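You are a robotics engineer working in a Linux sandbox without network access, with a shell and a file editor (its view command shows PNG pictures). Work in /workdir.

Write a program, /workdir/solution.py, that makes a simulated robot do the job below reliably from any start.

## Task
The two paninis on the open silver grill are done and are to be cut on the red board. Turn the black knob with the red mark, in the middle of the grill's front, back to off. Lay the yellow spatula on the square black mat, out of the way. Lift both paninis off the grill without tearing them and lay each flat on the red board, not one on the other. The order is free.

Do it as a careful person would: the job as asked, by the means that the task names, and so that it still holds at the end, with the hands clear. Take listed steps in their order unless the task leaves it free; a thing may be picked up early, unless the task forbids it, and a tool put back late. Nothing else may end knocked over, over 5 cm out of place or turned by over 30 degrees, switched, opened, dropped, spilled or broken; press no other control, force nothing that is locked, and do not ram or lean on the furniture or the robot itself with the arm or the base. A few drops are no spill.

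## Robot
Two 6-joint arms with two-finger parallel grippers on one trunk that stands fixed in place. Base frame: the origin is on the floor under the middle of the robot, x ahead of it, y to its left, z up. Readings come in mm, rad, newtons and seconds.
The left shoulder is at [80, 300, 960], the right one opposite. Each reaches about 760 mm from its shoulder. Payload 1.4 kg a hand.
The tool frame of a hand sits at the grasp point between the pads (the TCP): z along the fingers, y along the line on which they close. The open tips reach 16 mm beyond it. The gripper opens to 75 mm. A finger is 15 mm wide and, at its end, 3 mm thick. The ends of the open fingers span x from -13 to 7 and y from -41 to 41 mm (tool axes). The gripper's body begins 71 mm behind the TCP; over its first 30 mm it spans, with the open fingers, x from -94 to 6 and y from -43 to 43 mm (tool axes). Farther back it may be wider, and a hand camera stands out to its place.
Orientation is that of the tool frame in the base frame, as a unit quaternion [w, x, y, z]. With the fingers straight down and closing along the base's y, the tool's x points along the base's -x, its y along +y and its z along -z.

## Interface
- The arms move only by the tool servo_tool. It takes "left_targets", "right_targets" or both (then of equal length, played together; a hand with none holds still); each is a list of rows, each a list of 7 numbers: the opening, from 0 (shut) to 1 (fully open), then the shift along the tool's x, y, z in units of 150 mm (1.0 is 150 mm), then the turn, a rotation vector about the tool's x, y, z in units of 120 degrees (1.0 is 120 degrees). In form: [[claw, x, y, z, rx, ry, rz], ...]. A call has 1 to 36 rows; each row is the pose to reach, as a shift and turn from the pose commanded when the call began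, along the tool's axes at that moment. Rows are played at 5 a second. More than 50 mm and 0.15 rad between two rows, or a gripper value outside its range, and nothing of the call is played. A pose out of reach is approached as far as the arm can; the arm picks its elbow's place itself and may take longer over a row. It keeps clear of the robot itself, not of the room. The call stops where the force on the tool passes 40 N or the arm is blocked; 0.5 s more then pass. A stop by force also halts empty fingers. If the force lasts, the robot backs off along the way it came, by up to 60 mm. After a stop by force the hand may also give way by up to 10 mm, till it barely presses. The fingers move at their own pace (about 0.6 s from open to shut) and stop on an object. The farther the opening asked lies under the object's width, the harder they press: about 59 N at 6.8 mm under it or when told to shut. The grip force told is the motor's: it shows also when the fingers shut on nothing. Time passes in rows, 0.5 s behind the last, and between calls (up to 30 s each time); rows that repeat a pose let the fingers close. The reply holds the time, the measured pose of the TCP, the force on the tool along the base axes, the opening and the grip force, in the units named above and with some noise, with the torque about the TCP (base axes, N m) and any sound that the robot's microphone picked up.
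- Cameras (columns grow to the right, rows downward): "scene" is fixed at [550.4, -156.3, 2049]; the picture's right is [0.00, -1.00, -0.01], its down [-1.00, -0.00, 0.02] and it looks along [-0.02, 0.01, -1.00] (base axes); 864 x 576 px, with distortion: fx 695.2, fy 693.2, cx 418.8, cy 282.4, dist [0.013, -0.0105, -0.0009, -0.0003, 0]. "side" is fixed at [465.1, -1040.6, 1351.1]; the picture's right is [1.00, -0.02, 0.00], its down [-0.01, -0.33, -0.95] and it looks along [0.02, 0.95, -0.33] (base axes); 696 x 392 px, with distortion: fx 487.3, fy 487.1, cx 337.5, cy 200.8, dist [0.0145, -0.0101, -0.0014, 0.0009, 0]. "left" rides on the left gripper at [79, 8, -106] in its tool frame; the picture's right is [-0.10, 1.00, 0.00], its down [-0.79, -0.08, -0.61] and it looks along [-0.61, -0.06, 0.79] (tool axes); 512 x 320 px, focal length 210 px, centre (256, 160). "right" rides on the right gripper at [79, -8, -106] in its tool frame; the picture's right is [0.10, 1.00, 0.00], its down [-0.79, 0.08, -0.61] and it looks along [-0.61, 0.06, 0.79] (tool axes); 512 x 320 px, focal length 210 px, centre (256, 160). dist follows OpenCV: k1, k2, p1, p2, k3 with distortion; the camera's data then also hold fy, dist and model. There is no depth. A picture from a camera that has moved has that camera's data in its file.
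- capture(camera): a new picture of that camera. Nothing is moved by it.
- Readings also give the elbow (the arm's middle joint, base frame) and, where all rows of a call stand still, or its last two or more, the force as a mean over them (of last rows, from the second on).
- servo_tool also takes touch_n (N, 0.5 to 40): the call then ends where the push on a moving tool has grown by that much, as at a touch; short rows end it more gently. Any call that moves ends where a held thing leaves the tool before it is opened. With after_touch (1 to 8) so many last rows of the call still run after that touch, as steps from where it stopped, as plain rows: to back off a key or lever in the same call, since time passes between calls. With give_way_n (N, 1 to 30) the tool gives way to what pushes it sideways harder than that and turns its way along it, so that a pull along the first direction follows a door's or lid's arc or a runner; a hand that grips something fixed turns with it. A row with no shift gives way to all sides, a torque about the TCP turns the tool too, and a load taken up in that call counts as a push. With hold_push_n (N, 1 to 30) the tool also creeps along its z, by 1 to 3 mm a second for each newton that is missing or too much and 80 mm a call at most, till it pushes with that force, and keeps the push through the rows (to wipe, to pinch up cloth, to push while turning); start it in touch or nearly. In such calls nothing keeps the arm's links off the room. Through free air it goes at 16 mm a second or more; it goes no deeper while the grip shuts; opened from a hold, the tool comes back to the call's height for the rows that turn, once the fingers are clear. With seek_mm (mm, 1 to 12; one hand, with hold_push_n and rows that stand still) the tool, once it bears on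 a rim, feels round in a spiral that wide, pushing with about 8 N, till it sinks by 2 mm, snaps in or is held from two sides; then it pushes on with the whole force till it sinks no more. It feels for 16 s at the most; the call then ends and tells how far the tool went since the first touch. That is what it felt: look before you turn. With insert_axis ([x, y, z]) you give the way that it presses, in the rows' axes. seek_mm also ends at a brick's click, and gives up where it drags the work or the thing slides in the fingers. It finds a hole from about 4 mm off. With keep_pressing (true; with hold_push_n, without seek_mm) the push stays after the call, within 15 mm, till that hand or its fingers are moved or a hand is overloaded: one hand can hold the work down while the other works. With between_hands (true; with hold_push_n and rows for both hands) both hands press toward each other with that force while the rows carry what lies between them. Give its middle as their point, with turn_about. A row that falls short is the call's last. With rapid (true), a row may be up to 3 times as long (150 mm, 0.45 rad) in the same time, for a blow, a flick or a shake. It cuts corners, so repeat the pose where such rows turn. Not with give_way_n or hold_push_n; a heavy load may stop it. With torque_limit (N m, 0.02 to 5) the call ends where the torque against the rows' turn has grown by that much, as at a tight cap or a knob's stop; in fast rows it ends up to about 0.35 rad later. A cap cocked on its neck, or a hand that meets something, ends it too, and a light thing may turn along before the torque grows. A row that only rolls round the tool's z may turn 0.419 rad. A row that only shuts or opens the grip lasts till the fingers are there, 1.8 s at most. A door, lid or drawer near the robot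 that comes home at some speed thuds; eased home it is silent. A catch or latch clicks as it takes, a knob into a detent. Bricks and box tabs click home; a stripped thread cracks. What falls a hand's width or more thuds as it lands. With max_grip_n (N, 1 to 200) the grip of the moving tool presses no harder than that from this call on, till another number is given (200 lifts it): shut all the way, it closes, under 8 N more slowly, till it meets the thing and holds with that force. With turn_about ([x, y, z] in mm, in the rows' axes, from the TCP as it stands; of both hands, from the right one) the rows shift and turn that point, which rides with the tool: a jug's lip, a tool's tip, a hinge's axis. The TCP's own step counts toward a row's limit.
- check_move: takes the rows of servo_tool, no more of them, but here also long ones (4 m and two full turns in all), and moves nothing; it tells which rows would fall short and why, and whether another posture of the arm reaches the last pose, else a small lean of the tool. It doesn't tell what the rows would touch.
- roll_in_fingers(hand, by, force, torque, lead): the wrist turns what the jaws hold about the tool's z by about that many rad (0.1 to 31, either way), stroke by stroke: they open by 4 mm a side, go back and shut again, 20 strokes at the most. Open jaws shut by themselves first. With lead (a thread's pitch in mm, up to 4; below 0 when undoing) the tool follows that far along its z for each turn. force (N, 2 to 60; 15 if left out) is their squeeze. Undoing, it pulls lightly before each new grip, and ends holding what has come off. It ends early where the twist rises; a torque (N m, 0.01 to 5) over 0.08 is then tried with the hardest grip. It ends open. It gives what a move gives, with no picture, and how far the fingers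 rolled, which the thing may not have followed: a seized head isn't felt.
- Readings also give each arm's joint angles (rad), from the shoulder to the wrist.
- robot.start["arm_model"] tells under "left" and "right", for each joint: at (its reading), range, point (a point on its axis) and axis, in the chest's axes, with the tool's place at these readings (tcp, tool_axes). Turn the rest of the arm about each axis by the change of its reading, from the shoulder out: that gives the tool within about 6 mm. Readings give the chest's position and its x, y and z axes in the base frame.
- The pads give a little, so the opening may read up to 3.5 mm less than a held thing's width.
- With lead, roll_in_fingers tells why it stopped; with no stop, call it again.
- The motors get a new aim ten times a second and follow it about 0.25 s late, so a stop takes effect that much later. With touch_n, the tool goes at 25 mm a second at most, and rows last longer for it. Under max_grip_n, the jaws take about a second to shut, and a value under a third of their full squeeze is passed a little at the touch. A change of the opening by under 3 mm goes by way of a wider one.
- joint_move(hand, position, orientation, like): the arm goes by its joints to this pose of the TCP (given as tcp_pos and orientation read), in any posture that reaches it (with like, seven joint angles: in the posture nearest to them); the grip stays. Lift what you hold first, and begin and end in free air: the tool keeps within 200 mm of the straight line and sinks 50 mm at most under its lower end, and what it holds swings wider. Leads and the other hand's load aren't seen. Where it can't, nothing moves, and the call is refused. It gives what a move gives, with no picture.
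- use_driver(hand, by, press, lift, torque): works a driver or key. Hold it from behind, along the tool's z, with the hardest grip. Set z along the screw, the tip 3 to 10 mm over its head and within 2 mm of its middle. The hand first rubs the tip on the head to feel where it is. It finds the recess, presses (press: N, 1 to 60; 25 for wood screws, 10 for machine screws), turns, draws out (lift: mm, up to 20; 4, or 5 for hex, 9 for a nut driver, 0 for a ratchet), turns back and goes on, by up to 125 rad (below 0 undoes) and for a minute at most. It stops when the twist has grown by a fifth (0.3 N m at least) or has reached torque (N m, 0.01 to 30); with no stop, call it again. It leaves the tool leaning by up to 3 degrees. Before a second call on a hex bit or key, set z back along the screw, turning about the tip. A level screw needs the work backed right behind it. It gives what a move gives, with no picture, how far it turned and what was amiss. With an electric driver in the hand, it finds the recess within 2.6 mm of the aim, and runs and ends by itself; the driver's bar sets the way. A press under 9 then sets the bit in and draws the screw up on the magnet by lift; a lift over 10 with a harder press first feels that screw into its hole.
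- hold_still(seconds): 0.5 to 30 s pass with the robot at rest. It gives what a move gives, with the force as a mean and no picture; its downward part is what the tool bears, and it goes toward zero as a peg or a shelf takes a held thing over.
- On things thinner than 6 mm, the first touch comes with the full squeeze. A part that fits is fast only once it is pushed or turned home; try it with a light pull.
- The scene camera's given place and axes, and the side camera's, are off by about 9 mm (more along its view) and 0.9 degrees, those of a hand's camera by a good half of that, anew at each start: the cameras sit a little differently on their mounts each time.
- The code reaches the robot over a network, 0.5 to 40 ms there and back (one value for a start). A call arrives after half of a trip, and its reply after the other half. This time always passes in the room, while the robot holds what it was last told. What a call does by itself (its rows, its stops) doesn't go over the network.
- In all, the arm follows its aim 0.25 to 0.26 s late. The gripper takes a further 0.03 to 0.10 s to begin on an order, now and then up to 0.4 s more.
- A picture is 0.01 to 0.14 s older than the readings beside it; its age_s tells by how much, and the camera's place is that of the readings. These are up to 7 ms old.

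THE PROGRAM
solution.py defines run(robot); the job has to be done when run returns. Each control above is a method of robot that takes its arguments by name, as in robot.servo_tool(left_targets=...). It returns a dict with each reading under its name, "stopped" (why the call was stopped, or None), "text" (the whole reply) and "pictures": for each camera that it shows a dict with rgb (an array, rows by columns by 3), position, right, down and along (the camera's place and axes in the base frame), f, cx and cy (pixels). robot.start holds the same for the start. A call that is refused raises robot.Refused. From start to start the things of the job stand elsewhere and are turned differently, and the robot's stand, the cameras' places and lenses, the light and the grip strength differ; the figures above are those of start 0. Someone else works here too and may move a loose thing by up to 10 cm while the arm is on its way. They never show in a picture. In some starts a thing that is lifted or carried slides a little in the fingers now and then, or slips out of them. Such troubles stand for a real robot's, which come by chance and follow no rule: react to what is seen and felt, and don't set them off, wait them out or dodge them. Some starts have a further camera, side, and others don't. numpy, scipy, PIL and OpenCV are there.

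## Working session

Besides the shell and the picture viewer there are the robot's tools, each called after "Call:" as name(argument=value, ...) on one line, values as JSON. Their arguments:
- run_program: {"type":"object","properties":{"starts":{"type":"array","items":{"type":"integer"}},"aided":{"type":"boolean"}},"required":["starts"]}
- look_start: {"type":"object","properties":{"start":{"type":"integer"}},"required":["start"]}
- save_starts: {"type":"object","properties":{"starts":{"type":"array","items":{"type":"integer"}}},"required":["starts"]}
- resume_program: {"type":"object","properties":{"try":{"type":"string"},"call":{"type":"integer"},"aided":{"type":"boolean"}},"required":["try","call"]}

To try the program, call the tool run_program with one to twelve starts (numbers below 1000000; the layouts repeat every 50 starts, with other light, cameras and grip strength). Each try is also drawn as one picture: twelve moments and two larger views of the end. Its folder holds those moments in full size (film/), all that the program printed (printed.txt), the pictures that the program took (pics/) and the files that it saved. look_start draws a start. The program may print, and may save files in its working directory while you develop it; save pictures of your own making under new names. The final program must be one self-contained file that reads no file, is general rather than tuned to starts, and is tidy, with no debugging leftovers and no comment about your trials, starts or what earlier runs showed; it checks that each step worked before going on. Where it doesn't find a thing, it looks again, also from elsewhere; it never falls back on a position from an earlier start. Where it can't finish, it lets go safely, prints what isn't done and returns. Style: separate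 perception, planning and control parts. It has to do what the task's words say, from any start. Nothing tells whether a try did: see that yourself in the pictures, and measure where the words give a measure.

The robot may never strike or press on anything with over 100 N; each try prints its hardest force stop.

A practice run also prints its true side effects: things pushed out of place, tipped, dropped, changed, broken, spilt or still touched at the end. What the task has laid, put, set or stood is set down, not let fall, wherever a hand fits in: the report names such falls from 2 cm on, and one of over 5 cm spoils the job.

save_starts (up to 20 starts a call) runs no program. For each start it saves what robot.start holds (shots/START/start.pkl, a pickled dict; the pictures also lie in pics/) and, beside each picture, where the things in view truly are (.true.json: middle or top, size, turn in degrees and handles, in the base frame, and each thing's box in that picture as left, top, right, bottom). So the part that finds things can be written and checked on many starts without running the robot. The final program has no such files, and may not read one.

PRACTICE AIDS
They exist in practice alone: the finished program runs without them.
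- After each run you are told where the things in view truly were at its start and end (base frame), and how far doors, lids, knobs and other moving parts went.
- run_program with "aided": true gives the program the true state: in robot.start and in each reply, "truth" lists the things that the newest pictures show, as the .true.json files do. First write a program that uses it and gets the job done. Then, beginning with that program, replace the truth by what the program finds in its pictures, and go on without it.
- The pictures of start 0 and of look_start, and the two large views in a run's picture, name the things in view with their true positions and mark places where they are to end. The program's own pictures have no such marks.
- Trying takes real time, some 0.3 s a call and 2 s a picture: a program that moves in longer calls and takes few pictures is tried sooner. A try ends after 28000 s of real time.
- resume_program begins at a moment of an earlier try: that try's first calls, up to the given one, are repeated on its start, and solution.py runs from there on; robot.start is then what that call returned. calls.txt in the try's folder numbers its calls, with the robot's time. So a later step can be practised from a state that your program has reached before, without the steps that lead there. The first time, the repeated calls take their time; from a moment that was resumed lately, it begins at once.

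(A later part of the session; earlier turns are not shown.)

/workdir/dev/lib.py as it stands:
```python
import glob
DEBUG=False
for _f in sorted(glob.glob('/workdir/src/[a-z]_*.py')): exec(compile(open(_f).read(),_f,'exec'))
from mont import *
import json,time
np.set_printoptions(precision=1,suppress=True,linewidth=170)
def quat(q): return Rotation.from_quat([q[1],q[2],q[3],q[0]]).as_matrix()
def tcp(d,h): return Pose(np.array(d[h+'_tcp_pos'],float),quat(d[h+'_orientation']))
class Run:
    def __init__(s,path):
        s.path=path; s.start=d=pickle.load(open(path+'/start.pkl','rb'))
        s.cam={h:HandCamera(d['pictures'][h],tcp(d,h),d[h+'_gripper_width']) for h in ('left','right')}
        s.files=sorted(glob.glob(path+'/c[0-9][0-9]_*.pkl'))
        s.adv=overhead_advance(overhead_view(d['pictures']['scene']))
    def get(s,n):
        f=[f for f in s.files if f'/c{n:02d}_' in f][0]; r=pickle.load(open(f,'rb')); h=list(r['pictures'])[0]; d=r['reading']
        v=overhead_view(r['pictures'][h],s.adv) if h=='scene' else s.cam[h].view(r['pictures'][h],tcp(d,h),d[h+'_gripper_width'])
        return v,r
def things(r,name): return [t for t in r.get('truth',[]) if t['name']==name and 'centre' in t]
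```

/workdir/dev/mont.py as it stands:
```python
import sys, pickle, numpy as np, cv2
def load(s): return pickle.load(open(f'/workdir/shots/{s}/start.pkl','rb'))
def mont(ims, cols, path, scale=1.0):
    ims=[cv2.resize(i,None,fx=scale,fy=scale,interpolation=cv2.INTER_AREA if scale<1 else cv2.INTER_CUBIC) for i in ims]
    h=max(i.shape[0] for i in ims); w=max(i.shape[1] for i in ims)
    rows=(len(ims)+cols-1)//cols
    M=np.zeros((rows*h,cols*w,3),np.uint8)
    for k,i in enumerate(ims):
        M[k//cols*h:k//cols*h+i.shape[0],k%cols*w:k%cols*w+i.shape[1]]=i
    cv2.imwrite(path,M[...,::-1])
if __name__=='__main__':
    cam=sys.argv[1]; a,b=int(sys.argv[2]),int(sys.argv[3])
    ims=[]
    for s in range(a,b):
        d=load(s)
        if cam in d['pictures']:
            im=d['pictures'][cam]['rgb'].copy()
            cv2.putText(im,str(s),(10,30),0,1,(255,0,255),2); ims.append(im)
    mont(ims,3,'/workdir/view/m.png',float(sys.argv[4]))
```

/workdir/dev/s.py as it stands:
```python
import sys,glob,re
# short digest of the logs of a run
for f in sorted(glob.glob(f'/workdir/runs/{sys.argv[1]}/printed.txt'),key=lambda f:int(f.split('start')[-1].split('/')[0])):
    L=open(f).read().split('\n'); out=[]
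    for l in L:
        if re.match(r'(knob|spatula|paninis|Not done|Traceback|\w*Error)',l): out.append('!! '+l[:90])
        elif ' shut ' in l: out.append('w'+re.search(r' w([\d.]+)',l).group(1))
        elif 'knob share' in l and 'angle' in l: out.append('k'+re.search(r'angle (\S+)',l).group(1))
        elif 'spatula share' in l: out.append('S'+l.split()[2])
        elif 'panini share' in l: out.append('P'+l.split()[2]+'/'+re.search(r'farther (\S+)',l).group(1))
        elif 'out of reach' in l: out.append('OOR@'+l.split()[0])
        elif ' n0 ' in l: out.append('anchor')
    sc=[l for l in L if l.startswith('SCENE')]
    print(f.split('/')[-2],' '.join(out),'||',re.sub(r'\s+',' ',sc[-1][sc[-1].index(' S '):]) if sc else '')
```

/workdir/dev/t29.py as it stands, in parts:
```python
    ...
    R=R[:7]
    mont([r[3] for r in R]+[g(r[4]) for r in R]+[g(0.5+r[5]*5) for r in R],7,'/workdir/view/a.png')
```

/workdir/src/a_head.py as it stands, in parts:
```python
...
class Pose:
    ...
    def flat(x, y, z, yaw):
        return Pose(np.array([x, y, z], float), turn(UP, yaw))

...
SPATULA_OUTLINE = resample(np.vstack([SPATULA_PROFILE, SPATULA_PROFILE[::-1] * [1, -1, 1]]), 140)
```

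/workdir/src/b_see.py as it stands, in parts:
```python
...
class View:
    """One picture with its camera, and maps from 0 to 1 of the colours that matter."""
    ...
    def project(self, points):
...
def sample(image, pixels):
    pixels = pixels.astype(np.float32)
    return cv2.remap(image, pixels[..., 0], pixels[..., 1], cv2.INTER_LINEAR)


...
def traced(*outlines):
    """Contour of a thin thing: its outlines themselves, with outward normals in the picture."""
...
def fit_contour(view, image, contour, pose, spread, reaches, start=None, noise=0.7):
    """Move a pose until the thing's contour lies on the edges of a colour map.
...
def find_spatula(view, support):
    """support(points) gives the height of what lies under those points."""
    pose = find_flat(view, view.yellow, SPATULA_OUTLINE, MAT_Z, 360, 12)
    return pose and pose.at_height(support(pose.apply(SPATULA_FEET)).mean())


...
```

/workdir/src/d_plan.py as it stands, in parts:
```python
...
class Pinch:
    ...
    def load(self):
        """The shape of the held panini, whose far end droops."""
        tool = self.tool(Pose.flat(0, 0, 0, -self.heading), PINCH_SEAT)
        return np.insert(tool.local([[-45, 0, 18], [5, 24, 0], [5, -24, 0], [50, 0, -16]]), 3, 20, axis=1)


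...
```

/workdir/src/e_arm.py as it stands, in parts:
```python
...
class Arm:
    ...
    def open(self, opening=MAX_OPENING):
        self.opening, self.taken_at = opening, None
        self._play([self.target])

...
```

Call:
run_program(starts=[50,52,57,61,64,72,75,80], aided=true)

```text
start 50: the program ran to its end; ended at 209 s after 137 calls; force stops 0; side effects: none; picture: runs/023_start50/film.png
truly, at the start (base frame, mm): function dial middle [512.0, -518.0, 957.0], turned to 80.5 degrees (shut 0.0, open 80.0); high heat spatula middle [550.0, -181.0, 936.0], turned -90.0 degrees; table mat top [571.0, 160.0, 916.0], turned 171.0 degrees; panini middle [620.0, -457.0, 1024.0]; board top [550.0, -180.0, 921.0], turned 0.0 degrees; panini middle [616.0, -590.0, 1024.0]; heat dial middle [512.0, -590.0, 956.0], turned to 216.0 degrees (shut 0.0, open 216.0); table mat middle [571.0, 160.0, 913.0], turned 171.0 degrees; dinner plate middle [550.0, 600.0, 922.0], turned -90.0 degrees; top right drawer unit drawer middle [542.0, -590.0, 778.0], slid to 0.0 (shut 0.0, open 475.0); panini grill middle [650.0, -520.0, 974.0], turned -90.0 degrees; left cabinet drawer middle [542.0, 555.0, 778.0], slid to 0.0 (shut 0.0, open 475.0); plastic board middle [550.0, -180.0, 915.0], turned 0.0 degrees
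truly, at the end (base frame, mm): function dial middle [512.0, -518.0, 957.0], turned to -1.0 degrees (shut 0.0, open 80.0); high heat spatula middle [578.0, 142.0, 932.0], turned -54.0 degrees; table mat top [571.0, 160.0, 916.0], turned 171.0 degrees; panini middle [605.0, -334.0, 956.0]; board top [550.0, -180.0, 921.0], turned 0.0 degrees; panini middle [485.0, -218.0, 941.0]; heat dial middle [512.0, -590.0, 956.0], turned to 216.0 degrees (shut 0.0, open 216.0); dinner plate middle [550.0, 600.0, 922.0], turned -90.0 degrees; panini grill middle [650.0, -520.0, 974.0], turned -90.0 degrees; left cabinet drawer middle [542.0, 555.0, 778.0], slid to 0.0 (shut 0.0, open 475.0); top right drawer unit drawer middle [542.0, -590.0, 778.0], slid to 0.0 (shut 0.0, open 475.0); plastic board middle [550.0, -180.0, 915.0], turned 0.0 degrees
truly, parts that move: function dial turns from 0 (shut) to 80 (open) degrees: 80.5 at the start, -1 to 80.5 on the way, -1 at the end; heat dial turns from 0 (shut) to 216 (open) degrees: 216 at the start, 216 to 216 on the way, 216 at the end; top right drawer unit drawer slides from 0 (shut) to 475 (open) mm: 0 at the start, 0 to 0 on the way, 0 at the end; left cabinet drawer slides from 0 (shut) to 475 (open) mm: 0 at the start, 0 to 0 on the way, 0 at the end; second right drawer unit drawer slides from 0 (shut) to 475 (open) mm: 0 at the start, 0 to 0 on the way, 0 at the end; upper grill plate turns from 0 (shut) to 21 (open) degrees: 2.6 at the start, 2.1 to 2.6 on the way, 2.1 at the end; grill lid turns from 0 (shut) to 90 (open) degrees: 90 at the start, 90 to 90 on the way, 90 at the end; middle cabinet drawer slides from 0 (shut) to 475 (open) mm: 0 at the start, 0 to 0 on the way, 0 at the end
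                                                                                                                                                                                                                                                                                                                                                                                                                                                                                                                                                                                                                                                                                                                                                                                                                                                                                                                                                                                                                                                                                                                                                                                                                                                                                                                                                                                                                                                                                                                                                                                                                                                                                                                                                                                                                                                                                                                                                                                                                                                                                                                                                                                                                                                                                                                                                                                                                                                                                                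                                                                                                 END

start 52: the program ran to its end; ended at 204 s after 143 calls; force stops 0; side effects: none; picture: runs/023_start52/film.png
truly, at the start (base frame, mm): function dial middle [512.0, -518.0, 957.0], turned to 80.5 degrees (shut 0.0, open 80.0); high heat spatula middle [550.0, -181.0, 936.0], turned -90.0 degrees; table mat top [484.0, 194.0, 916.0], turned -160.0 degrees; panini middle [620.0, -457.0, 1024.0]; board top [550.0, -180.0, 921.0], turned 0.0 degrees; panini middle [616.0, -590.0, 1024.0]; table mat middle [484.0, 194.0, 913.0], turned -160.0 degrees; heat dial middle [512.0, -590.0, 956.0], turned to 216.0 degrees (shut 0.0, open 216.0); dinner plate middle [550.0, 600.0, 922.0], turned -90.0 degrees; top right drawer unit drawer middle [542.0, -590.0, 778.0], slid to 0.0 (shut 0.0, open 475.0); panini grill middle [650.0, -520.0, 974.0], turned -90.0 degrees; left cabinet drawer middle [542.0, 555.0, 778.0], slid to 0.0 (shut 0.0, open 475.0); plastic board middle [550.0, -180.0, 915.0], turned 0.0 degrees
truly, at the end (base frame, mm): function dial middle [512.0, -518.0, 957.0], turned to -0.1 degrees (shut 0.0, open 80.0); high heat spatula middle [492.0, 185.0, 932.0], turned -26.0 degrees; table mat top [484.0, 193.0, 916.0], turned -160.0 degrees; panini middle [603.0, -167.0, 941.0]; board top [551.0, -179.0, 921.0], turned 0.0 degrees; panini middle [468.0, -196.0, 941.0]; heat dial middle [512.0, -590.0, 956.0], turned to 216.0 degrees (shut 0.0, open 216.0); dinner plate middle [550.0, 600.0, 922.0], turned -90.0 degrees; panini grill middle [650.0, -520.0, 974.0], turned -90.0 degrees; left cabinet drawer middle [542.0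, 555.0, 778.0], slid to 0.0 (shut 0.0, open 475.0); top right drawer unit drawer middle [542.0, -590.0, 778.0], slid to 0.0 (shut 0.0, open 475.0); table mat middle [484.0, 193.0, 913.0], turned -160.0 degrees; drip drawer middle [660.0, -632.0, 929.0], slid to 0.0 (shut 0.0, open 95.0)
truly, parts that move: function dial turns from 0 (shut) to 80 (open) degrees: 80.5 at the start, -0.1 to 80.5 on the way, -0.1 at the end; heat dial turns from 0 (shut) to 216 (open) degrees: 216 at the start, 216 to 216 on the way, 216 at the end; top right drawer unit drawer slides from 0 (shut) to 475 (open) mm: 0 at the start, 0 to 0 on the way, 0 at the end; left cabinet drawer slides from 0 (shut) to 475 (open) mm: 0 at the start, 0 to 0 on the way, 0 at the end; drip drawer slides from 0 (shut) to 95 (open) mm: 0 at the start, 0 to 0 on the way, 0 at the end; second right drawer unit drawer slides from 0 (shut) to 475 (open) mm: 0 at the start, 0 to 0 on the way, 0 at the end; upper grill plate turns from 0 (shut) to 21 (open) degrees: 2.6 at the start, 2.1 to 2.6 on the way, 2.1 at the end; grill lid turns from 0 (shut) to 90 (open) degrees: 90 at the start, 90 to 90 on the way, 90 at the end
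                                                                                                                                                                                                                                                                                                                                                                                                                                                                                                                                                                                                                                                                                                                                                                                                                                                                                                                                                                                                                                                                                                                                                                                                                                                                                                                                                                                                                                                                                                                                                                                                                                                                                                                                                                                                                                                                                                                                                                                                                                                                                                                                                                                                                                                                                                                                                                                                                                                                                                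                                                                                                 END

start 57: the program ran to its end; ended at 295 s after 243 calls; force stops 0; side effects: spatula was dropped, not set down; high heat spatula was let fall 7 cm into its place; picture: runs/023_start57/film.png
truly, at the start (base frame, mm): function dial middle [512.0, -518.0, 957.0], turned to 80.5 degrees (shut 0.0, open 80.0); high heat spatula middle [550.0, -181.0, 936.0], turned -90.0 degrees; table mat top [483.0, 168.0, 916.0], turned 89.0 degrees; panini middle [620.0, -457.0, 1024.0]; board top [550.0, -180.0, 921.0], turned 0.0 degrees; panini middle [616.0, -590.0, 1024.0]; table mat middle [483.0, 168.0, 913.0], turned 89.0 degrees; heat dial middle [512.0, -590.0, 956.0], turned to 216.0 degrees (shut 0.0, open 216.0); dinner plate middle [550.0, 600.0, 922.0], turned -90.0 degrees; top right drawer unit drawer middle [542.0, -590.0, 778.0], slid to 0.0 (shut 0.0, open 475.0); panini grill middle [650.0, -520.0, 974.0], turned -90.0 degrees; left cabinet drawer middle [542.0, 555.0, 778.0], slid to 0.0 (shut 0.0, open 475.0); plastic board middle [550.0, -180.0, 915.0], turned 0.0 degrees
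truly, at the end (base frame, mm): function dial middle [512.0, -518.0, 957.0], turned to -0.1 degrees (shut 0.0, open 80.0); high heat spatula middle [578.0, -52.0, 937.0], turned -28.0 degrees; table mat top [483.0, 168.0, 916.0], turned 89.0 degrees; panini middle [567.0, -186.0, 941.0]; board top [570.0, -171.0, 921.0], turned -1.0 degrees; panini middle [452.0, -218.0, 941.0]; heat dial middle [512.0, -590.0, 956.0], turned to 216.0 degrees (shut 0.0, open 216.0); dinner plate middle [550.0, 600.0, 922.0], turned -90.0 degrees; panini grill middle [650.0, -520.0, 974.0], turned -90.0 degrees; left cabinet drawer middle [542.0, 555.0, 778.0], slid to 0.0 (shut 0.0, open 475.0); top right drawer unit drawer middle [542.0, -590.0, 778.0], slid to 0.0 (shut 0.0, open 475.0); table mat middle [483.0, 168.0, 913.0], turned 89.0 degrees; drip drawer middle [660.0, -632.0, 929.0], slid to 0.0 (shut 0.0, open 95.0)
truly, parts that move: function dial turns from 0 (shut) to 80 (open) degrees: 80.5 at the start, -0.1 to 80.5 on the way, -0.1 at the end; heat dial turns from 0 (shut) to 216 (open) degrees: 216 at the start, 216 to 216 on the way, 216 at the end; top right drawer unit drawer slides from 0 (shut) to 475 (open) mm: 0 at the start, 0 to 0 on the way, 0 at the end; left cabinet drawer slides from 0 (shut) to 475 (open) mm: 0 at the start, 0 to 0 on the way, 0 at the end; drip drawer slides from 0 (shut) to 95 (open) mm: 0 at the start, 0 to 0 on the way, 0 at the end; second right drawer unit drawer slides from 0 (shut) to 475 (open) mm: 0 at the start, 0 to 0 on the way, 0 at the end; upper grill plate turns from 0 (shut) to 21 (open) degrees: 2.6 at the start, 2 to 2.6 on the way, 2 at the end; grill lid turns from 0 (shut) to 90 (open) degrees: 90 at the start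, 90 to 90 on the way, 90 at the end
                                                                                                                                                                                                                                                                                                                                                                                                                                                                                                                                                                                                                                                                                                                                                                                                                                                                                                                                                                                                                                                                                                                                                                                                                                                                                                                                                                                                                                                                                                                                                                                                                                                                                                                                                                                                                                                                                                                                                                                                                                                                                                                                                                                                                                                                                                                                                                                                                                                           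                                                                                                                                      END

start 61: the program ran to its end; ended at 183 s after 123 calls; force stops 0; side effects: spatula was dropped, not set down; high heat spatula was let fall 7 cm into its place; picture: runs/023_start61/film.png
truly, at the start (base frame, mm): function dial middle [512.0, -468.0, 957.0], turned to 80.5 degrees (shut 0.0, open 80.0); high heat spatula middle [550.0, -131.0, 936.0], turned -90.0 degrees; table mat top [528.0, 238.0, 916.0], turned -122.0 degrees; panini middle [620.0, -407.0, 1024.0]; board top [550.0, -130.0, 921.0], turned 0.0 degrees; panini middle [616.0, -540.0, 1024.0]; table mat middle [528.0, 238.0, 913.0], turned -122.0 degrees; heat dial middle [512.0, -540.0, 956.0], turned to 216.0 degrees (shut 0.0, open 216.0); top right drawer unit drawer middle [542.0, -540.0, 778.0], slid to 0.0 (shut 0.0, open 475.0); panini grill middle [650.0, -470.0, 974.0], turned -90.0 degrees; middle cabinet drawer middle [542.0, 35.0, 778.0], slid to 0.0 (shut 0.0, open 475.0); dinner plate middle [550.0, 650.0, 922.0], turned -90.0 degrees
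truly, at the end (base frame, mm): function dial middle [512.0, -468.0, 957.0], turned to 0.1 degrees (shut 0.0, open 80.0); high heat spatula middle [658.0, -76.0, 940.0], turned -84.0 degrees; table mat top [528.0, 238.0, 916.0], turned -122.0 degrees; panini middle [627.0, -283.0, 955.0]; board top [548.0, -130.0, 921.0], turned 0.0 degrees; panini middle [482.0, -156.0, 941.0]; heat dial middle [512.0, -540.0, 956.0], turned to 216.0 degrees (shut 0.0, open 216.0); dinner plate middle [550.0, 650.0, 922.0], turned -90.0 degrees; table mat middle [528.0, 238.0, 913.0], turned -122.0 degrees; panini grill middle [650.0, -470.0, 974.0], turned -90.0 degrees; top right drawer unit drawer middle [542.0, -540.0, 778.0], slid to 0.0 (shut 0.0, open 475.0); left cabinet drawer middle [542.0, 605.0, 778.0], slid to 0.0 (shut 0.0, open 475.0)
truly, parts that move: function dial turns from 0 (shut) to 80 (open) degrees: 80.5 at the start, 0.1 to 80.5 on the way, 0.1 at the end; heat dial turns from 0 (shut) to 216 (open) degrees: 216 at the start, 216 to 216 on the way, 216 at the end; top right drawer unit drawer slides from 0 (shut) to 475 (open) mm: 0 at the start, 0 to 0 on the way, 0 at the end; middle cabinet drawer slides from 0 (shut) to 475 (open) mm: 0 at the start, 0 to 0 on the way, 0 at the end; second right drawer unit drawer slides from 0 (shut) to 475 (open) mm: 0 at the start, 0 to 0 on the way, 0 at the end; upper grill plate turns from 0 (shut) to 21 (open) degrees: 2.6 at the start, 2.1 to 2.6 on the way, 2.1 at the end; grill lid turns from 0 (shut) to 90 (open) degrees: 90 at the start, 90 to 90 on the way, 90 at the end; left cabinet drawer slides from 0 (shut) to 475 (open) mm: 0 at the start, 0 to 0 on the way, 0 at the end
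                                                                                                                                                                                                                                                                                                                                                                                                                                                                                                                                                                                                                                                                                                                                                                                                                                                                                                                                                                                                                                                                                                                                                                                                                                                                                                                                                                                                                                                                                                                                                                                                                                                                                                                                                                                                                                                                                                                                                                                                                                                                                                                                                                                                                                                                                                                                                                                                                                                                                                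                                                                                                 END

start 64: the program ran to its end; ended at 269 s after 241 calls; force stops 0; side effects: none; picture: runs/023_start64/film.png
truly, at the start (base frame, mm): function dial middle [512.0, -518.0, 957.0], turned to 80.5 degrees (shut 0.0, open 80.0); high heat spatula middle [550.0, -181.0, 936.0], turned -90.0 degrees; table mat top [551.0, 240.0, 916.0], turned -62.0 degrees; panini middle [620.0, -457.0, 1024.0]; board top [550.0, -180.0, 921.0], turned 0.0 degrees; panini middle [616.0, -590.0, 1024.0]; table mat middle [551.0, 240.0, 913.0], turned -62.0 degrees; heat dial middle [512.0, -590.0, 956.0], turned to 216.0 degrees (shut 0.0, open 216.0); dinner plate middle [550.0, 600.0, 922.0], turned -90.0 degrees; top right drawer unit drawer middle [542.0, -590.0, 778.0], slid to 0.0 (shut 0.0, open 475.0); panini grill middle [650.0, -520.0, 974.0], turned -90.0 degrees; left cabinet drawer middle [542.0, 555.0, 778.0], slid to 0.0 (shut 0.0, open 475.0); plastic board middle [550.0, -180.0, 915.0], turned 0.0 degrees
truly, at the end (base frame, mm): function dial middle [512.0, -518.0, 957.0], turned to -0.7 degrees (shut 0.0, open 80.0); high heat spatula middle [456.0, 41.0, 926.0], turned -64.0 degrees; table mat top [551.0, 240.0, 916.0], turned -62.0 degrees; panini middle [607.0, -161.0, 941.0]; board top [551.0, -180.0, 921.0], turned 0.0 degrees; panini middle [473.0, -212.0, 941.0]; heat dial middle [512.0, -590.0, 956.0], turned to 216.0 degrees (shut 0.0, open 216.0); dinner plate middle [550.0, 600.0, 922.0], turned -90.0 degrees; panini grill middle [650.0, -520.0, 974.0], turned -90.0 degrees; left cabinet drawer middle [542.0,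 555.0, 778.0], slid to 0.0 (shut 0.0, open 475.0); top right drawer unit drawer middle [542.0, -590.0, 778.0], slid to 0.0 (shut 0.0, open 475.0); table mat middle [551.0, 240.0, 913.0], turned -62.0 degrees; drip drawer middle [660.0, -632.0, 929.0], slid to 0.0 (shut 0.0, open 95.0); plastic board middle [551.0, -180.0, 915.0], turned 0.0 degrees
truly, parts that move: function dial turns from 0 (shut) to 80 (open) degrees: 80.5 at the start, -0.7 to 80.5 on the way, -0.7 at the end; heat dial turns from 0 (shut) to 216 (open) degrees: 216 at the start, 216 to 216 on the way, 216 at the end; top right drawer unit drawer slides from 0 (shut) to 475 (open) mm: 0 at the start, 0 to 0 on the way, 0 at the end; left cabinet drawer slides from 0 (shut) to 475 (open) mm: 0 at the start, 0 to 0 on the way, 0 at the end; drip drawer slides from 0 (shut) to 95 (open) mm: 0 at the start, 0 to 0 on the way, 0 at the end; second right drawer unit drawer slides from 0 (shut) to 475 (open) mm: 0 at the start, 0 to 0 on the way, 0 at the end; upper grill plate turns from 0 (shut) to 21 (open) degrees: 2.6 at the start, 2.1 to 2.6 on the way, 2.1 at the end; grill lid turns from 0 (shut) to 90 (open) degrees: 90 at the start, 90 to 90 on the way, 90 at the end
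                                                                                                                                                                                                                                                                                                                                                                                                                                                                                                                                                                                                                                                                                                                                                                                                                                                                                                                                                                                                                                                                                                                                                                                                                                                                                                                                                                                                                                                                                                                                                                                                                                                                                                                                                                                                                                                                                                                                                                                                                                                                                                                                                                                                                                                                                                                                                                                                                                                                                                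                                                                                                 END

start 72: the program ran to its end; ended at 249 s after 181 calls; force stops 0; side effects: none; picture: runs/023_start72/film.png
truly, at the start (base frame, mm): function dial middle [512.0, -518.0, 957.0], turned to 80.5 degrees (shut 0.0, open 80.0); high heat spatula middle [550.0, -181.0, 936.0], turned -90.0 degrees; table mat top [564.0, 146.0, 916.0], turned 173.0 degrees; panini middle [620.0, -457.0, 1024.0]; board top [550.0, -180.0, 921.0], turned 0.0 degrees; panini middle [616.0, -590.0, 1024.0]; heat dial middle [512.0, -590.0, 956.0], turned to 216.0 degrees (shut 0.0, open 216.0); table mat middle [564.0, 146.0, 913.0], turned 173.0 degrees; dinner plate middle [550.0, 600.0, 922.0], turned -90.0 degrees; top right drawer unit drawer middle [542.0, -590.0, 778.0], slid to 0.0 (shut 0.0, open 475.0); panini grill middle [650.0, -520.0, 974.0], turned -90.0 degrees; left cabinet drawer middle [542.0, 555.0, 778.0], slid to 0.0 (shut 0.0, open 475.0); plastic board middle [550.0, -180.0, 915.0], turned 0.0 degrees
truly, at the end (base frame, mm): function dial middle [512.0, -518.0, 957.0], turned to -0.4 degrees (shut 0.0, open 80.0); high heat spatula middle [556.0, 129.0, 932.0], turned 127.0 degrees; table mat top [564.0, 146.0, 916.0], turned 173.0 degrees; panini middle [624.0, -329.0, 955.0]; board top [552.0, -179.0, 921.0], turned 0.0 degrees; panini middle [619.0, -167.0, 941.0]; heat dial middle [512.0, -590.0, 956.0], turned to 216.0 degrees (shut 0.0, open 216.0); dinner plate middle [550.0, 600.0, 922.0], turned -90.0 degrees; panini grill middle [650.0, -520.0, 974.0], turned -90.0 degrees; top right drawer unit drawer middle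 [542.0, -590.0, 778.0], slid to 0.0 (shut 0.0, open 475.0); plastic board middle [552.0, -179.0, 915.0], turned 0.0 degrees
truly, parts that move: function dial turns from 0 (shut) to 80 (open) degrees: 80.5 at the start, -0.5 to 80.5 on the way, -0.4 at the end; heat dial turns from 0 (shut) to 216 (open) degrees: 216 at the start, 216 to 216 on the way, 216 at the end; top right drawer unit drawer slides from 0 (shut) to 475 (open) mm: 0 at the start, 0 to 0 on the way, 0 at the end; left cabinet drawer slides from 0 (shut) to 475 (open) mm: 0 at the start, 0 to 0 on the way, 0 at the end; second right drawer unit drawer slides from 0 (shut) to 475 (open) mm: 0 at the start, 0 to 0 on the way, 0 at the end; upper grill plate turns from 0 (shut) to 21 (open) degrees: 2.6 at the start, 2 to 2.6 on the way, 2 at the end; grill lid turns from 0 (shut) to 90 (open) degrees: 90 at the start, 90 to 90 on the way, 90 at the end; middle cabinet drawer slides from 0 (shut) to 475 (open) mm: 0 at the start, 0 to 0 on the way, 0 at the end
                                                                                                                                                                                                                                                                                                                                                                                                                                                                                                                                                                                                                                                                                                                                                                                                                                                                                                                                                                                                                                                                                                                                                                                                                                                                                                                                                                                                        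                                                                                                                                                                                                                                                                                                                                                                                                                                                                                                                                                                                                                                                                                                                                                                                                                                                                                                                                                                                                                                                                                                                                                                                         END

start 75: the program ran to its end; ended at 161 s after 117 calls; force stops 0; side effects: none; picture: runs/023_start75/film.png
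truly, at the start (base frame, mm): function dial middle [512.0, -568.0, 957.0], turned to 80.5 degrees (shut 0.0, open 80.0); high heat spatula middle [550.0, -231.0, 936.0], turned -90.0 degrees; table mat top [423.0, 130.0, 916.0], turned -86.0 degrees; panini middle [620.0, -507.0, 1024.0]; board top [550.0, -230.0, 921.0], turned 0.0 degrees; panini middle [616.0, -640.0, 1024.0]; dinner plate middle [550.0, 550.0, 922.0], turned -90.0 degrees; heat dial middle [512.0, -640.0, 956.0], turned to 216.0 degrees (shut 0.0, open 216.0); table mat middle [423.0, 130.0, 913.0], turned -86.0 degrees; left cabinet drawer middle [542.0, 505.0, 778.0], slid to 0.0 (shut 0.0, open 475.0)
truly, at the end (base frame, mm): function dial middle [512.0, -568.0, 957.0], turned to -0.7 degrees (shut 0.0, open 80.0); high heat spatula middle [510.0, -415.0, 929.0], turned -98.0 degrees; table mat top [423.0, 130.0, 916.0], turned -86.0 degrees; panini middle [620.0, -196.0, 941.0]; board top [550.0, -230.0, 921.0], turned 0.0 degrees; panini middle [442.0, -204.0, 941.0]; heat dial middle [512.0, -640.0, 956.0], turned to 216.0 degrees (shut 0.0, open 216.0); dinner plate middle [550.0, 550.0, 922.0], turned -90.0 degrees; left cabinet drawer middle [542.0, 505.0, 778.0], slid to 0.0 (shut 0.0, open 475.0); panini grill middle [650.0, -570.0, 974.0], turned -90.0 degrees; plastic board middle [550.0, -230.0, 915.0], turned 0.0 degrees; top right drawer unit drawer middle [542.0, -640.0, 778.0], slid to 0.0 (shut 0.0, open 475.0); table mat middle [423.0, 130.0, 913.0], turned -86.0 degrees
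truly, parts that move: function dial turns from 0 (shut) to 80 (open) degrees: 80.5 at the start, -1.4 to 80.5 on the way, -0.7 at the end; heat dial turns from 0 (shut) to 216 (open) degrees: 216 at the start, 216 to 216 on the way, 216 at the end; left cabinet drawer slides from 0 (shut) to 475 (open) mm: 0 at the start, 0 to 0 on the way, 0 at the end; top right drawer unit drawer slides from 0 (shut) to 475 (open) mm: 0 at the start, 0 to 0 on the way, 0 at the end; drip drawer slides from 0 (shut) to 95 (open) mm: 0 at the start, 0 to 0 on the way, 0 at the end; second right drawer unit drawer slides from 0 (shut) to 475 (open) mm: 0 at the start, 0 to 0 on the way, 0 at the end; upper grill plate turns from 0 (shut) to 21 (open) degrees: 2.6 at the start, 2 to 2.6 on the way, 2 at the end; middle cabinet drawer slides from 0 (shut) to 475 (open) mm: 0 at the start, 0 to 0 on the way, 0 at the end
                                                                                                                                                                                                                                                                                                                                                                                                                                                                                                                                                                                                                                                                                                                                                                                                                                                                                                                                                                                                                                                                                                                                                                                                                                                                                                                                                                                                                                                                                                                                           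                                                                                                                                                                                                                                                                                                                                                                                                                                                                                                                                                                                                                                                                                                                                                                                                                                                                                                                                                                                                                                                      END

start 80: the program ran to its end; ended at 206 s after 148 calls; force stops 0; side effects: none; picture: runs/023_start80/film.png
truly, at the start (base frame, mm): function dial middle [512.0, -518.0, 957.0], turned to 80.5 degrees (shut 0.0, open 80.0); high heat spatula middle [550.0, -181.0, 936.0], turned -90.0 degrees; table mat top [467.0, 170.0, 916.0], turned 75.0 degrees; panini middle [620.0, -457.0, 1024.0]; board top [550.0, -180.0, 921.0], turned 0.0 degrees; panini middle [616.0, -590.0, 1024.0]; table mat middle [467.0, 170.0, 913.0], turned 75.0 degrees; heat dial middle [512.0, -590.0, 956.0], turned to 216.0 degrees (shut 0.0, open 216.0); dinner plate middle [550.0, 600.0, 922.0], turned -90.0 degrees; top right drawer unit drawer middle [542.0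, -590.0, 778.0], slid to 0.0 (shut 0.0, open 475.0); panini grill middle [650.0, -520.0, 974.0], turned -90.0 degrees; left cabinet drawer middle [542.0, 555.0, 778.0], slid to 0.0 (shut 0.0, open 475.0); plastic board middle [550.0, -180.0, 915.0], turned 0.0 degrees
truly, at the end (base frame, mm): function dial middle [512.0, -518.0, 957.0], turned to 0.2 degrees (shut 0.0, open 80.0); high heat spatula middle [455.0, 166.0, 932.0], turned -149.0 degrees; table mat top [467.0, 170.0, 916.0], turned 75.0 degrees; panini middle [598.0, -158.0, 941.0]; board top [550.0, -180.0, 921.0], turned 0.0 degrees; panini middle [470.0, -211.0, 941.0]; heat dial middle [512.0, -590.0, 956.0], turned to 216.0 degrees (shut 0.0, open 216.0); dinner plate middle [550.0, 600.0, 922.0], turned -90.0 degrees; panini grill middle [650.0, -520.0, 974.0], turned -90.0 degrees; top right drawer unit drawer middle [542.0, -590.0, 778.0], slid to 0.0 (shut 0.0, open 475.0); table mat middle [467.0, 170.0, 913.0], turned 75.0 degrees; plastic board middle [550.0, -180.0, 915.0], turned 0.0 degrees
truly, parts that move: function dial turns from 0 (shut) to 80 (open) degrees: 80.5 at the start, 0.2 to 80.5 on the way, 0.2 at the end; heat dial turns from 0 (shut) to 216 (open) degrees: 216 at the start, 216 to 216 on the way, 216 at the end; top right drawer unit drawer slides from 0 (shut) to 475 (open) mm: 0 at the start, 0 to 0 on the way, 0 at the end; left cabinet drawer slides from 0 (shut) to 475 (open) mm: 0 at the start, 0 to 0 on the way, 0 at the end; second right drawer unit drawer slides from 0 (shut) to 475 (open) mm: 0 at the start, 0 to 0 on the way, 0 at the end; upper grill plate turns from 0 (shut) to 21 (open) degrees: 2.6 at the start, 1.9 to 2.6 on the way, 1.9 at the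 end; grill lid turns from 0 (shut) to 90 (open) degrees: 90 at the start, 90 to 90 on the way, 90 at the end; middle cabinet drawer slides from 0 (shut) to 475 (open) mm: 0 at the start, 0 to 0 on the way, 0 at the end
                                                                                                                                                                                                                                                                                                                                                                                                                                                                                                                                                                                                                                                                                                                                                                                                                                                                                                                                                                                                                                                                                                                                                                                                                                                                                                                                                                                                                                                                                                                                                                                                                                                                                                                                                                                                                                                                                                                                                                                                                                                                                                                                                                                                                                                                    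                                                                                                                                                                                                                                                                                                                             END
```

```bash
cd /workdir; sed -i "s/elif 'spatula share' in l: out.append('S'+l.split()\[2\])/elif 'spatula share' in l: out.append('S'+l.split()[2]+('' if l.split()[4]=='0' else '@'+l.split()[4]))/; s/out.append('!! '+l\[:90\])/out.append('!!'+l[:48])/" dev/s.py; python3 dev/s.py '023_*' | sed -E 's/ k[0-9.-]+//g'; cat > dev/ends.py <<'E'
import sys,glob,pickle,cv2,numpy as np
from lib import *
ims=[]
for p in sorted(glob.glob(f'/workdir/runs/{sys.argv[1]}'),key=lambda f:int(f.split('start')[-1])):
    f=sorted(glob.glob(p+'/c*_scene.pkl'),key=lambda f:int(f.split('/c')[-1].split('_')[0]))[-1]
    v=View(pickle.load(open(f,'rb'))['pictures']['scene'])
    x,y=np.meshgrid(np.arange(820,280,-2.),np.arange(480,-760,-2.),indexing='ij')
    im=sample(v.rgb,v.project(np.stack([x,y,0*x+930],-1))).copy(); cv2.putText(im,p.split('start')[-1],(5,25),0,0.9,(255,0,255),2); ims.append(im)
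mont(ims,2 if len(ims)<9 else 3,'/workdir/view/a.png',1 if len(ims)<9 else 0.8)
E
cd dev; python3 ends.py '023_*'
```

```text
023_start50 w7.8 S0.95 w17.9 !!spatula: PROBE drop S0.99 w18.3 S0.98 w17.6 S1.00 w19.1 P0.86/-13.1 w55.4 w60.5 w53.8 !!paninis: PROBE drop P0.94/-18.2 w57.3 w49.1 !!paninis: none can be taken to a free place !!paninis: none can be taken to a free place !!paninis: none can be taken to a free place !!paninis: none can be taken to a free place !!paninis: none can be taken to a free place !!paninis: none can be taken to a free place !!paninis: none can be taken to a free place !!Not done: the paninis are not both on the board. ||  S [583 129 916]126 20 [('[ 611 -337 910]-12', -43), ('[ 488 -230 921]-33', 21)]
023_start52 w7.9 S0.98 w18.4 !!spatula: PROBE drop S0.84 S0.50@180 S0.57@129 S0.28@-129 w17.6 !!spatula: stopped in row 7 (right hand): the held anchor S0.85 S0.73@180 S0.77@129 S0.54@-129 w18.4 P0.85/-6.3 w55.8 w60.5 w54.0 !!paninis: PROBE drop P0.84/-0.1 w53.3 w57.6 w52.9 P0.79/-9.2 w56.2 w50.0 ||  S [499 176 916]153 17 [('[ 604 -170 921]-38', 31), ('[ 469 -198 921]-54', 30)]
023_start57 w7.9 S1.00 w18.5 !!spatula: PROBE drop S0.32 S0.51@180 S0.36@129 S0.77@-129 !!spatula: it has rolled over and needs another ho OOR@70.8 anchor OOR@72.4 anchor OOR@75.5 anchor !!spatula: the spatula is not in sight OOR@79.2 anchor OOR@80.8 anchor OOR@84.0 anchor !!spatula: the spatula is not in sight OOR@87.9 anchor OOR@89.5 anchor OOR@92.6 anchor !!spatula: the spatula is not in sight OOR@96.4 anchor OOR@99.5 anchor OOR@102.7 anchor !!spatula: the spatula is not in sight S0.50 S0.78@180 S0.57@129 S0.69@-129 !!spatula: the right hand fell short of its aim OOR@127.5 anchor OOR@129.0 anchor OOR@132.2 anchor !!spatula: the spatula is not in sight OOR@136.1 anchor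 OOR@137.7 anchor OOR@140.9 anchor !!spatula: the spatula is not in sight OOR@144.7 anchor OOR@146.2 anchor OOR@149.3 anchor !!spatula: the spatula is not in sight OOR@153.2 anchor OOR@154.8 anchor OOR@157.8 anchor P0.85/-4.3 w56.2 w50.9 !!paninis: PROBE drop OOR@184.3 anchor OOR@185.8 anchor OOR@188.9 anchor P0.89/-2.3 w58.1 w51.4 P0.66/-8.4 w48.0 w51.4 w53.5 w49.2 P0.78/-13.7 w55.9 w59.5 w52.8 !!Not done: the spatula is not on the mat. ||  S [573 -50 916]149 -169 [('[ 564 -192 921]-46', 16), ('[ 449 -222 921]-47', 13)]
023_start61 w8.1 S0.95 w17.9 !!spatula: PROBE drop S0.35 S0.93@180 S0.51@129 S0.47@-129 !!spatula: it has rolled over and needs another ho S0.93 w0.0 w0.0 !!spatula: the fingers missed its neck S0.70 S0.92@180 S0.77@129 S0.38@-129 !!spatula: it has rolled over and needs another ho !!spatula: no hand can take it to the mat !!spatula: no hand can take it to the mat !!spatula: no hand can take it to the mat !!spatula: no hand can take it to the mat !!spatula: no hand can take it to the mat !!spatula: no hand can take it to the mat P0.85/-14.6 w58.2 w51.5 w45.9 !!paninis: PROBE drop P0.94/-15.8 w57.7 w51.0 !!paninis: none can be taken to a free place !!paninis: none can be taken to a free place !!paninis: none can be taken to a free place !!paninis: none can be taken to a free place !!paninis: none can be taken to a free place !!paninis: none can be taken to a free place !!paninis: none can be taken to a free place !!Not done: the spatula is not on the mat. !!Not done: the paninis are not both on the board. ||  S [668 -82 916]90 -282 [('[ 635 -274 910]-7', -35), ('[ 485 -160 921]-32', 48)]
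023_start64 w7.8 S1.00 w18.5 !!spatula: PROBE drop S0.80 S1.00@180 S0.74@129 S0.48@-129 !!spatula: it has rolled over and needs another ho S0.92 w24.2 OOR@89.1 anchor OOR@90.7 anchor OOR@93.5 anchor !!spatula: the spatula is not in sight OOR@97.3 anchor OOR@100.4 anchor OOR@103.6 anchor !!spatula: the spatula is not in sight OOR@107.4 anchor OOR@109.0 anchor OOR@112.1 anchor !!spatula: the spatula is not in sight OOR@115.7 anchor OOR@117.2 anchor OOR@120.3 anchor !!spatula: the spatula is not in sight OOR@123.9 anchor OOR@125.5 anchor OOR@128.6 anchor !!spatula: the spatula is not in sight OOR@132.4 anchor OOR@133.9 anchor OOR@137.0 anchor !!spatula: the spatula is not in sight OOR@140.9 anchor OOR@142.5 anchor OOR@145.6 anchor !!spatula: the spatula is not in sight OOR@149.2 anchor OOR@150.8 anchor OOR@153.8 anchor P0.88/-17.6 w53.8 w59.0 w52.0 !!paninis: PROBE drop OOR@185.0 anchor OOR@186.6 anchor OOR@189.7 anchor P0.74/-15.7 w61.5 w56.2 OOR@220.7 anchor OOR@222.2 anchor OOR@225.3 anchor P0.80/-13.5 w54.5 w58.8 w51.5 OOR@262.6 anchor OOR@264.1 anchor OOR@267.2 anchor !!Not done: the spatula is not on the mat. ||  S None None [('[ 611 -164 921]-29', 32), ('[ 475 -212 921]-32', 31)]
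023_start72 w8.0 S0.94 w16.8 !!spatula: PROBE drop S1.00 w18.8 S0.99 w19.2 P0.75/-6.1 w55.6 w60.0 w53.6 !!paninis: PROBE drop OOR@148.2 anchor OOR@151.1 anchor OOR@154.2 anchor P0.85/-9.8 w56.0 w60.8 w54.4 !!paninis: none can be taken to a free place OOR@194.6 anchor OOR@196.2 anchor OOR@199.2 anchor !!paninis: none can be taken to a free place P0.47/0.9 !!paninis: it is not where it was P0.40/2.9 !!paninis: it is not where it was P0.39/0.0 !!paninis: it is not where it was P0.36/-0.1 !!paninis: it is not where it was OOR@242.2 anchor OOR@243.7 anchor OOR@246.8 anchor !!paninis: none can be taken to a free place !!Not done: the paninis are not both on the board. ||  S [556 120 916]-54 -5 [('[ 639 -327 910]-1', -44), ('[ 619 -177 921]-29', 50)]
023_start75 w7.7 S1.00 w17.1 !!spatula: PROBE drop !!spatula: no hand can take it to the mat !!spatula: no hand can take it to the mat !!spatula: no hand can take it to the mat !!spatula: no hand can take it to the mat !!spatula: no hand can take it to the mat !!spatula: no hand can take it to the mat !!spatula: no hand can take it to the mat !!spatula: no hand can take it to the mat !!spatula: no hand can take it to the mat P0.85/-10.9 w53.9 w54.9 w48.6 !!paninis: PROBE drop P0.86/4.6 w61.2 w54.9 P0.79/-13.9 w53.9 w58.4 w52.1 !!Not done: the spatula is not on the mat. ||  S [ 505 -423 916]80 -552 [('[ 616 -199 921]-34', 41), ('[ 435 -203 921]56', 31)]
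023_start80 w0.0 w7.4 S0.97 w17.9 !!spatula: PROBE drop S0.12 S0.13@180 S0.17@129 S0.07@-129 !!spatula: it is not where it was S0.87 S0.81@180 S0.40@129 S0.39@-129 w17.9 S0.97 w19.5 P0.94/-5.8 w51.2 w60.2 w53.4 !!paninis: PROBE drop P0.94/3.2 w58.2 w51.5 P0.86/-5.5 w57.9 w49.6 ||  S [448 166 916]32 23 [('[ 595 -157 921]-33', 29), ('[ 468 -209 921]-31', 28)]
```

View /workdir/view/a.png

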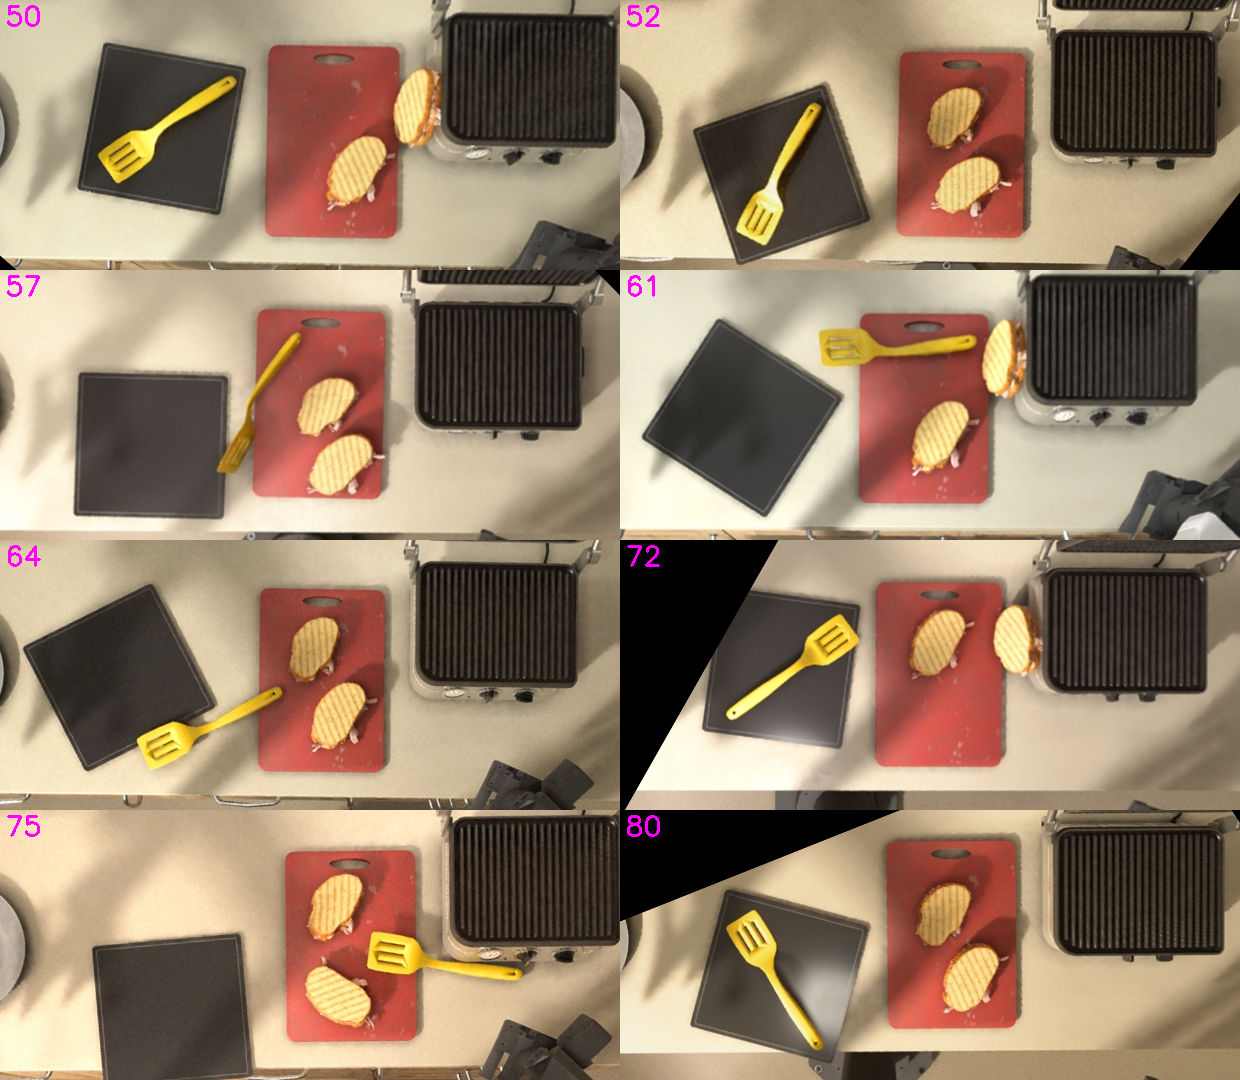

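```bash
cd /workdir; for f in $(grep -l "left the tool" runs/0*/printed.txt); do echo "$f" | cut -d/ -f2; grep -B1 -E '^[0-9.]+ [rl] .*left the tool' $f | sed -E 's/ +/ /g; s/ e\[.*\] w/ w/; s/stopped in/ \/\//; s/the held thing.*//' | cut -c1-130; done; grep -m3 "out of reach" runs/023_start64/printed.txt | cut -c1-300
```

```text
007_start0
 pic c04_right
14.0 r shut n5 p[ 494 -532 970] w15.2 g0.1 K80.5 S550,-181,936/-90.0/1 P620,-457,1024 P616,-590,1024  // row 1 (right hand): 
008_start25
40.2 r move n5 p[ 556 -231 945] w17.5 g29.1 S552,-226,937/-89.0/1 
45.4 r travel n23 p[421 96 977] w0.0 g1.7 S451,58,930/-123.0/2  // row 23 (right hand): 
010_start10
 pic c25_right
127.3 r travel n27 p[ 518 -246 1049] w37.8 g0.1 K0.4 P513,-234,941  // row 19 (right hand): 
011_start14
 pic c17_right
97.4 r travel n17 p[ 592 -242 1023] w32.9 g0.1 P643,-285,941  // row 12 (right hand): 
011_start16
 pic c17_right
96.6 r travel n17 p[ 585 -220 1013] w30.4 g0.0 P628,-274,941  // row 13 (right hand): 
011_start19
 pic c19_right
122.8 r travel n21 p[ 557 -259 1060] w29.6 g0.1 S614,-176,937/-83.0/1 P554,-248,941  // row 12 (right hand): 
011_start21
41.5 r move n7 p[ 550 -187 994] w17.6 g27.6 S549,-182,983/-90.0/1 
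44.0 r travel n11 p[504 -45 986] w0.0 g0.0 S511,-134,937/-74.0/0  // row 10 (right hand): 
--
90.9 l move n7 p[458 -49 980] w18.8 g28.4 S451,-41,971/-61.0/3 
93.5 l travel n11 p[494 120 971] w0.0 g38.8 S490,63,934/-56.0/1  // row 11 (left hand): 
011_start23
 pic c11_left
66.2 l shut n2 p[457 32 961] w0.9 g0.0 S466,27,934/-95.0/1  // row 1 (left hand): 
011_start24
 pic c25_right
125.7 r travel n26 p[ 520 -237 1033] w39.7 g0.1 P507,-231,941  // row 20 (right hand): 
015_start19
 pic c17_right
109.9 r travel n18 p[ 565 -154 1001] w12.2 g0.0 K-0.3 P601,-214,941  // row 18 (right hand): 
016_start26
 pic c25_right
159.5 r travel n26 p[ 511 -250 1058] w36.0 g0.1 K0.1 P495,-226,941  // row 19 (right hand): 
016_start31
 pic c21_right
152.7 r travel n19 p[557 -84 999] w22.4 g0.0 P573,-132,941  // row 19 (right hand): 
016_start34
 pic c21_right
160.6 r travel n23 p[ 600 -243 1042] w25.9 g0.1 P579,-224,941 M571,151,913  // row 16 (right hand): 
--
174.4 r move n3 p[ 566 -533 1005] w74.5 g0.3 
177.2 r shut n2 p[ 559 -544 1005] w37.8 g0.3 P613,-604,1024  // row 2 (right hand): 
--
 pic c26_right
215.0 r travel n36 p[ 536 -307 1059] w24.8 g0.1 P524,-328,938  // row 22 (right hand): 
020_start19
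40.2 r shut n2 p[ 556 -188 957] w18.9 g26.0 S555,-182,936/-90.0/1 
42.3 r move n7 p[ 555 -190 999] w0.0 g40.8 S563,-184,936/-89.0/1  // row 7 (right hand): 
020_start25
42.2 r move n7 p[ 552 -243 985] w17.5 g26.6 S547,-232,969/-90.0/3 
44.0 r travel n27 p[ 554 -240 1063] w0.0 g39.0 S576,-230,938/-63.0/178  // row 7 (right hand): 
023_start52
69.4 r move n7 p[581 -84 977] w8.6 g33.7 S585,-69,953/-104.0/49 
71.8 r travel n7 p[479 -13 973] w0.0 g25.1 S510,-16,934/-92.0/1  // row 7 (right hand): 
89.1 r travel n6 p[ 288 -501 1083] e[-72.2 -21.4 -87.3] 16.9d F[-5  4 -5] M[ 2 -3 -4] w75.0 g0.1   right hand out of reach, approached as far as the arm can: row 2 (row 2: joint 4 at its end (1 is at the shoulder); short by 19.0 mm and 0.035 rad)
90.7 r travel n11 p[ 293 -495 1083] e[ -67.1 -295.   -87.1] 16.4d F[-2  2 -2] M[-1  0  4] w75.0 g0.1   right hand out of reach, approached as far as the arm can: row 1 (row 1: joint 4 at its end (1 is at the shoulder); short by 10.0 mm and 0.017 rad)
93.5 l travel n12 p[ 309  462 1085] e[-51.1 261.8 -84.8] 16.7d F[-4 -2 -3] M[-3 -6 -8] w75.0 g0.1   left hand out of reach, approached as far as the arm can: row 4 (row 4: joint 4 at its end (1 is at the shoulder); short by 33.0 mm and 0.035 rad)
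```

```bash
cd /workdir/dev; cat > t31.py <<'E'
from lib import *
ims=[]
for run in ('023_start64','023_start57'):
    r=Run('/workdir/runs/'+run)
    n=[int(f.split('/c')[-1].split('_')[0]) for f in r.files if 'scene' in f][5]
    v,d=r.get(n); print(n,things(d,'high heat spatula'))
    t=things(d,'high heat spatula')[0]
    c=v.project(np.array(t['centre'])).astype(int)
    crop=lambda a:cv2.getRectSubPix(a,(260,260),(float(c[0]),float(c[1])))
    ims+=[crop(v.rgb),np.repeat((crop(v.yellow)*255).astype(np.uint8)[...,None],3,2)]
    for yaw in (0,180):
        g=Pose.flat(*t['centre'][:2],916,t['yaw']+yaw)
        print(fit_contour(v,v.yellow,traced(SPATULA_OUTLINE),g,(20,20,0,0,0,4),(12,8,5,3))[1])
    print(find_spatula(v,lambda p:np.array([910.])))
mont(ims,4,'/workdir/view/a.png',1.4)
E
python3 t31.py
```

```text
15 [{'name': 'high heat spatula', 'centre': [456.0, 41.0, 926.0], 'size': [310.0, 74.0, 33.0], 'yaw': -64.0, 'tilt': 178, 'foot_top_z': [904.0, 948.0]}]
0.35
0.4857142857142857
None
13 [{'name': 'high heat spatula', 'centre': [552.0, -60.0, 937.0], 'size': [310.0, 74.0, 33.0], 'yaw': -57.0, 'tilt': 124, 'foot_top_z': [896.0, 978.0]}]
0.36428571428571427
0.42142857142857143
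Pose(p=array([537.3, -63.2, 910. ]), R=array([[-0.6, -0.8,  0. ],
       [ 0.8, -0.6,  0. ],
       [ 0. ,  0. ,  1. ]]))
```

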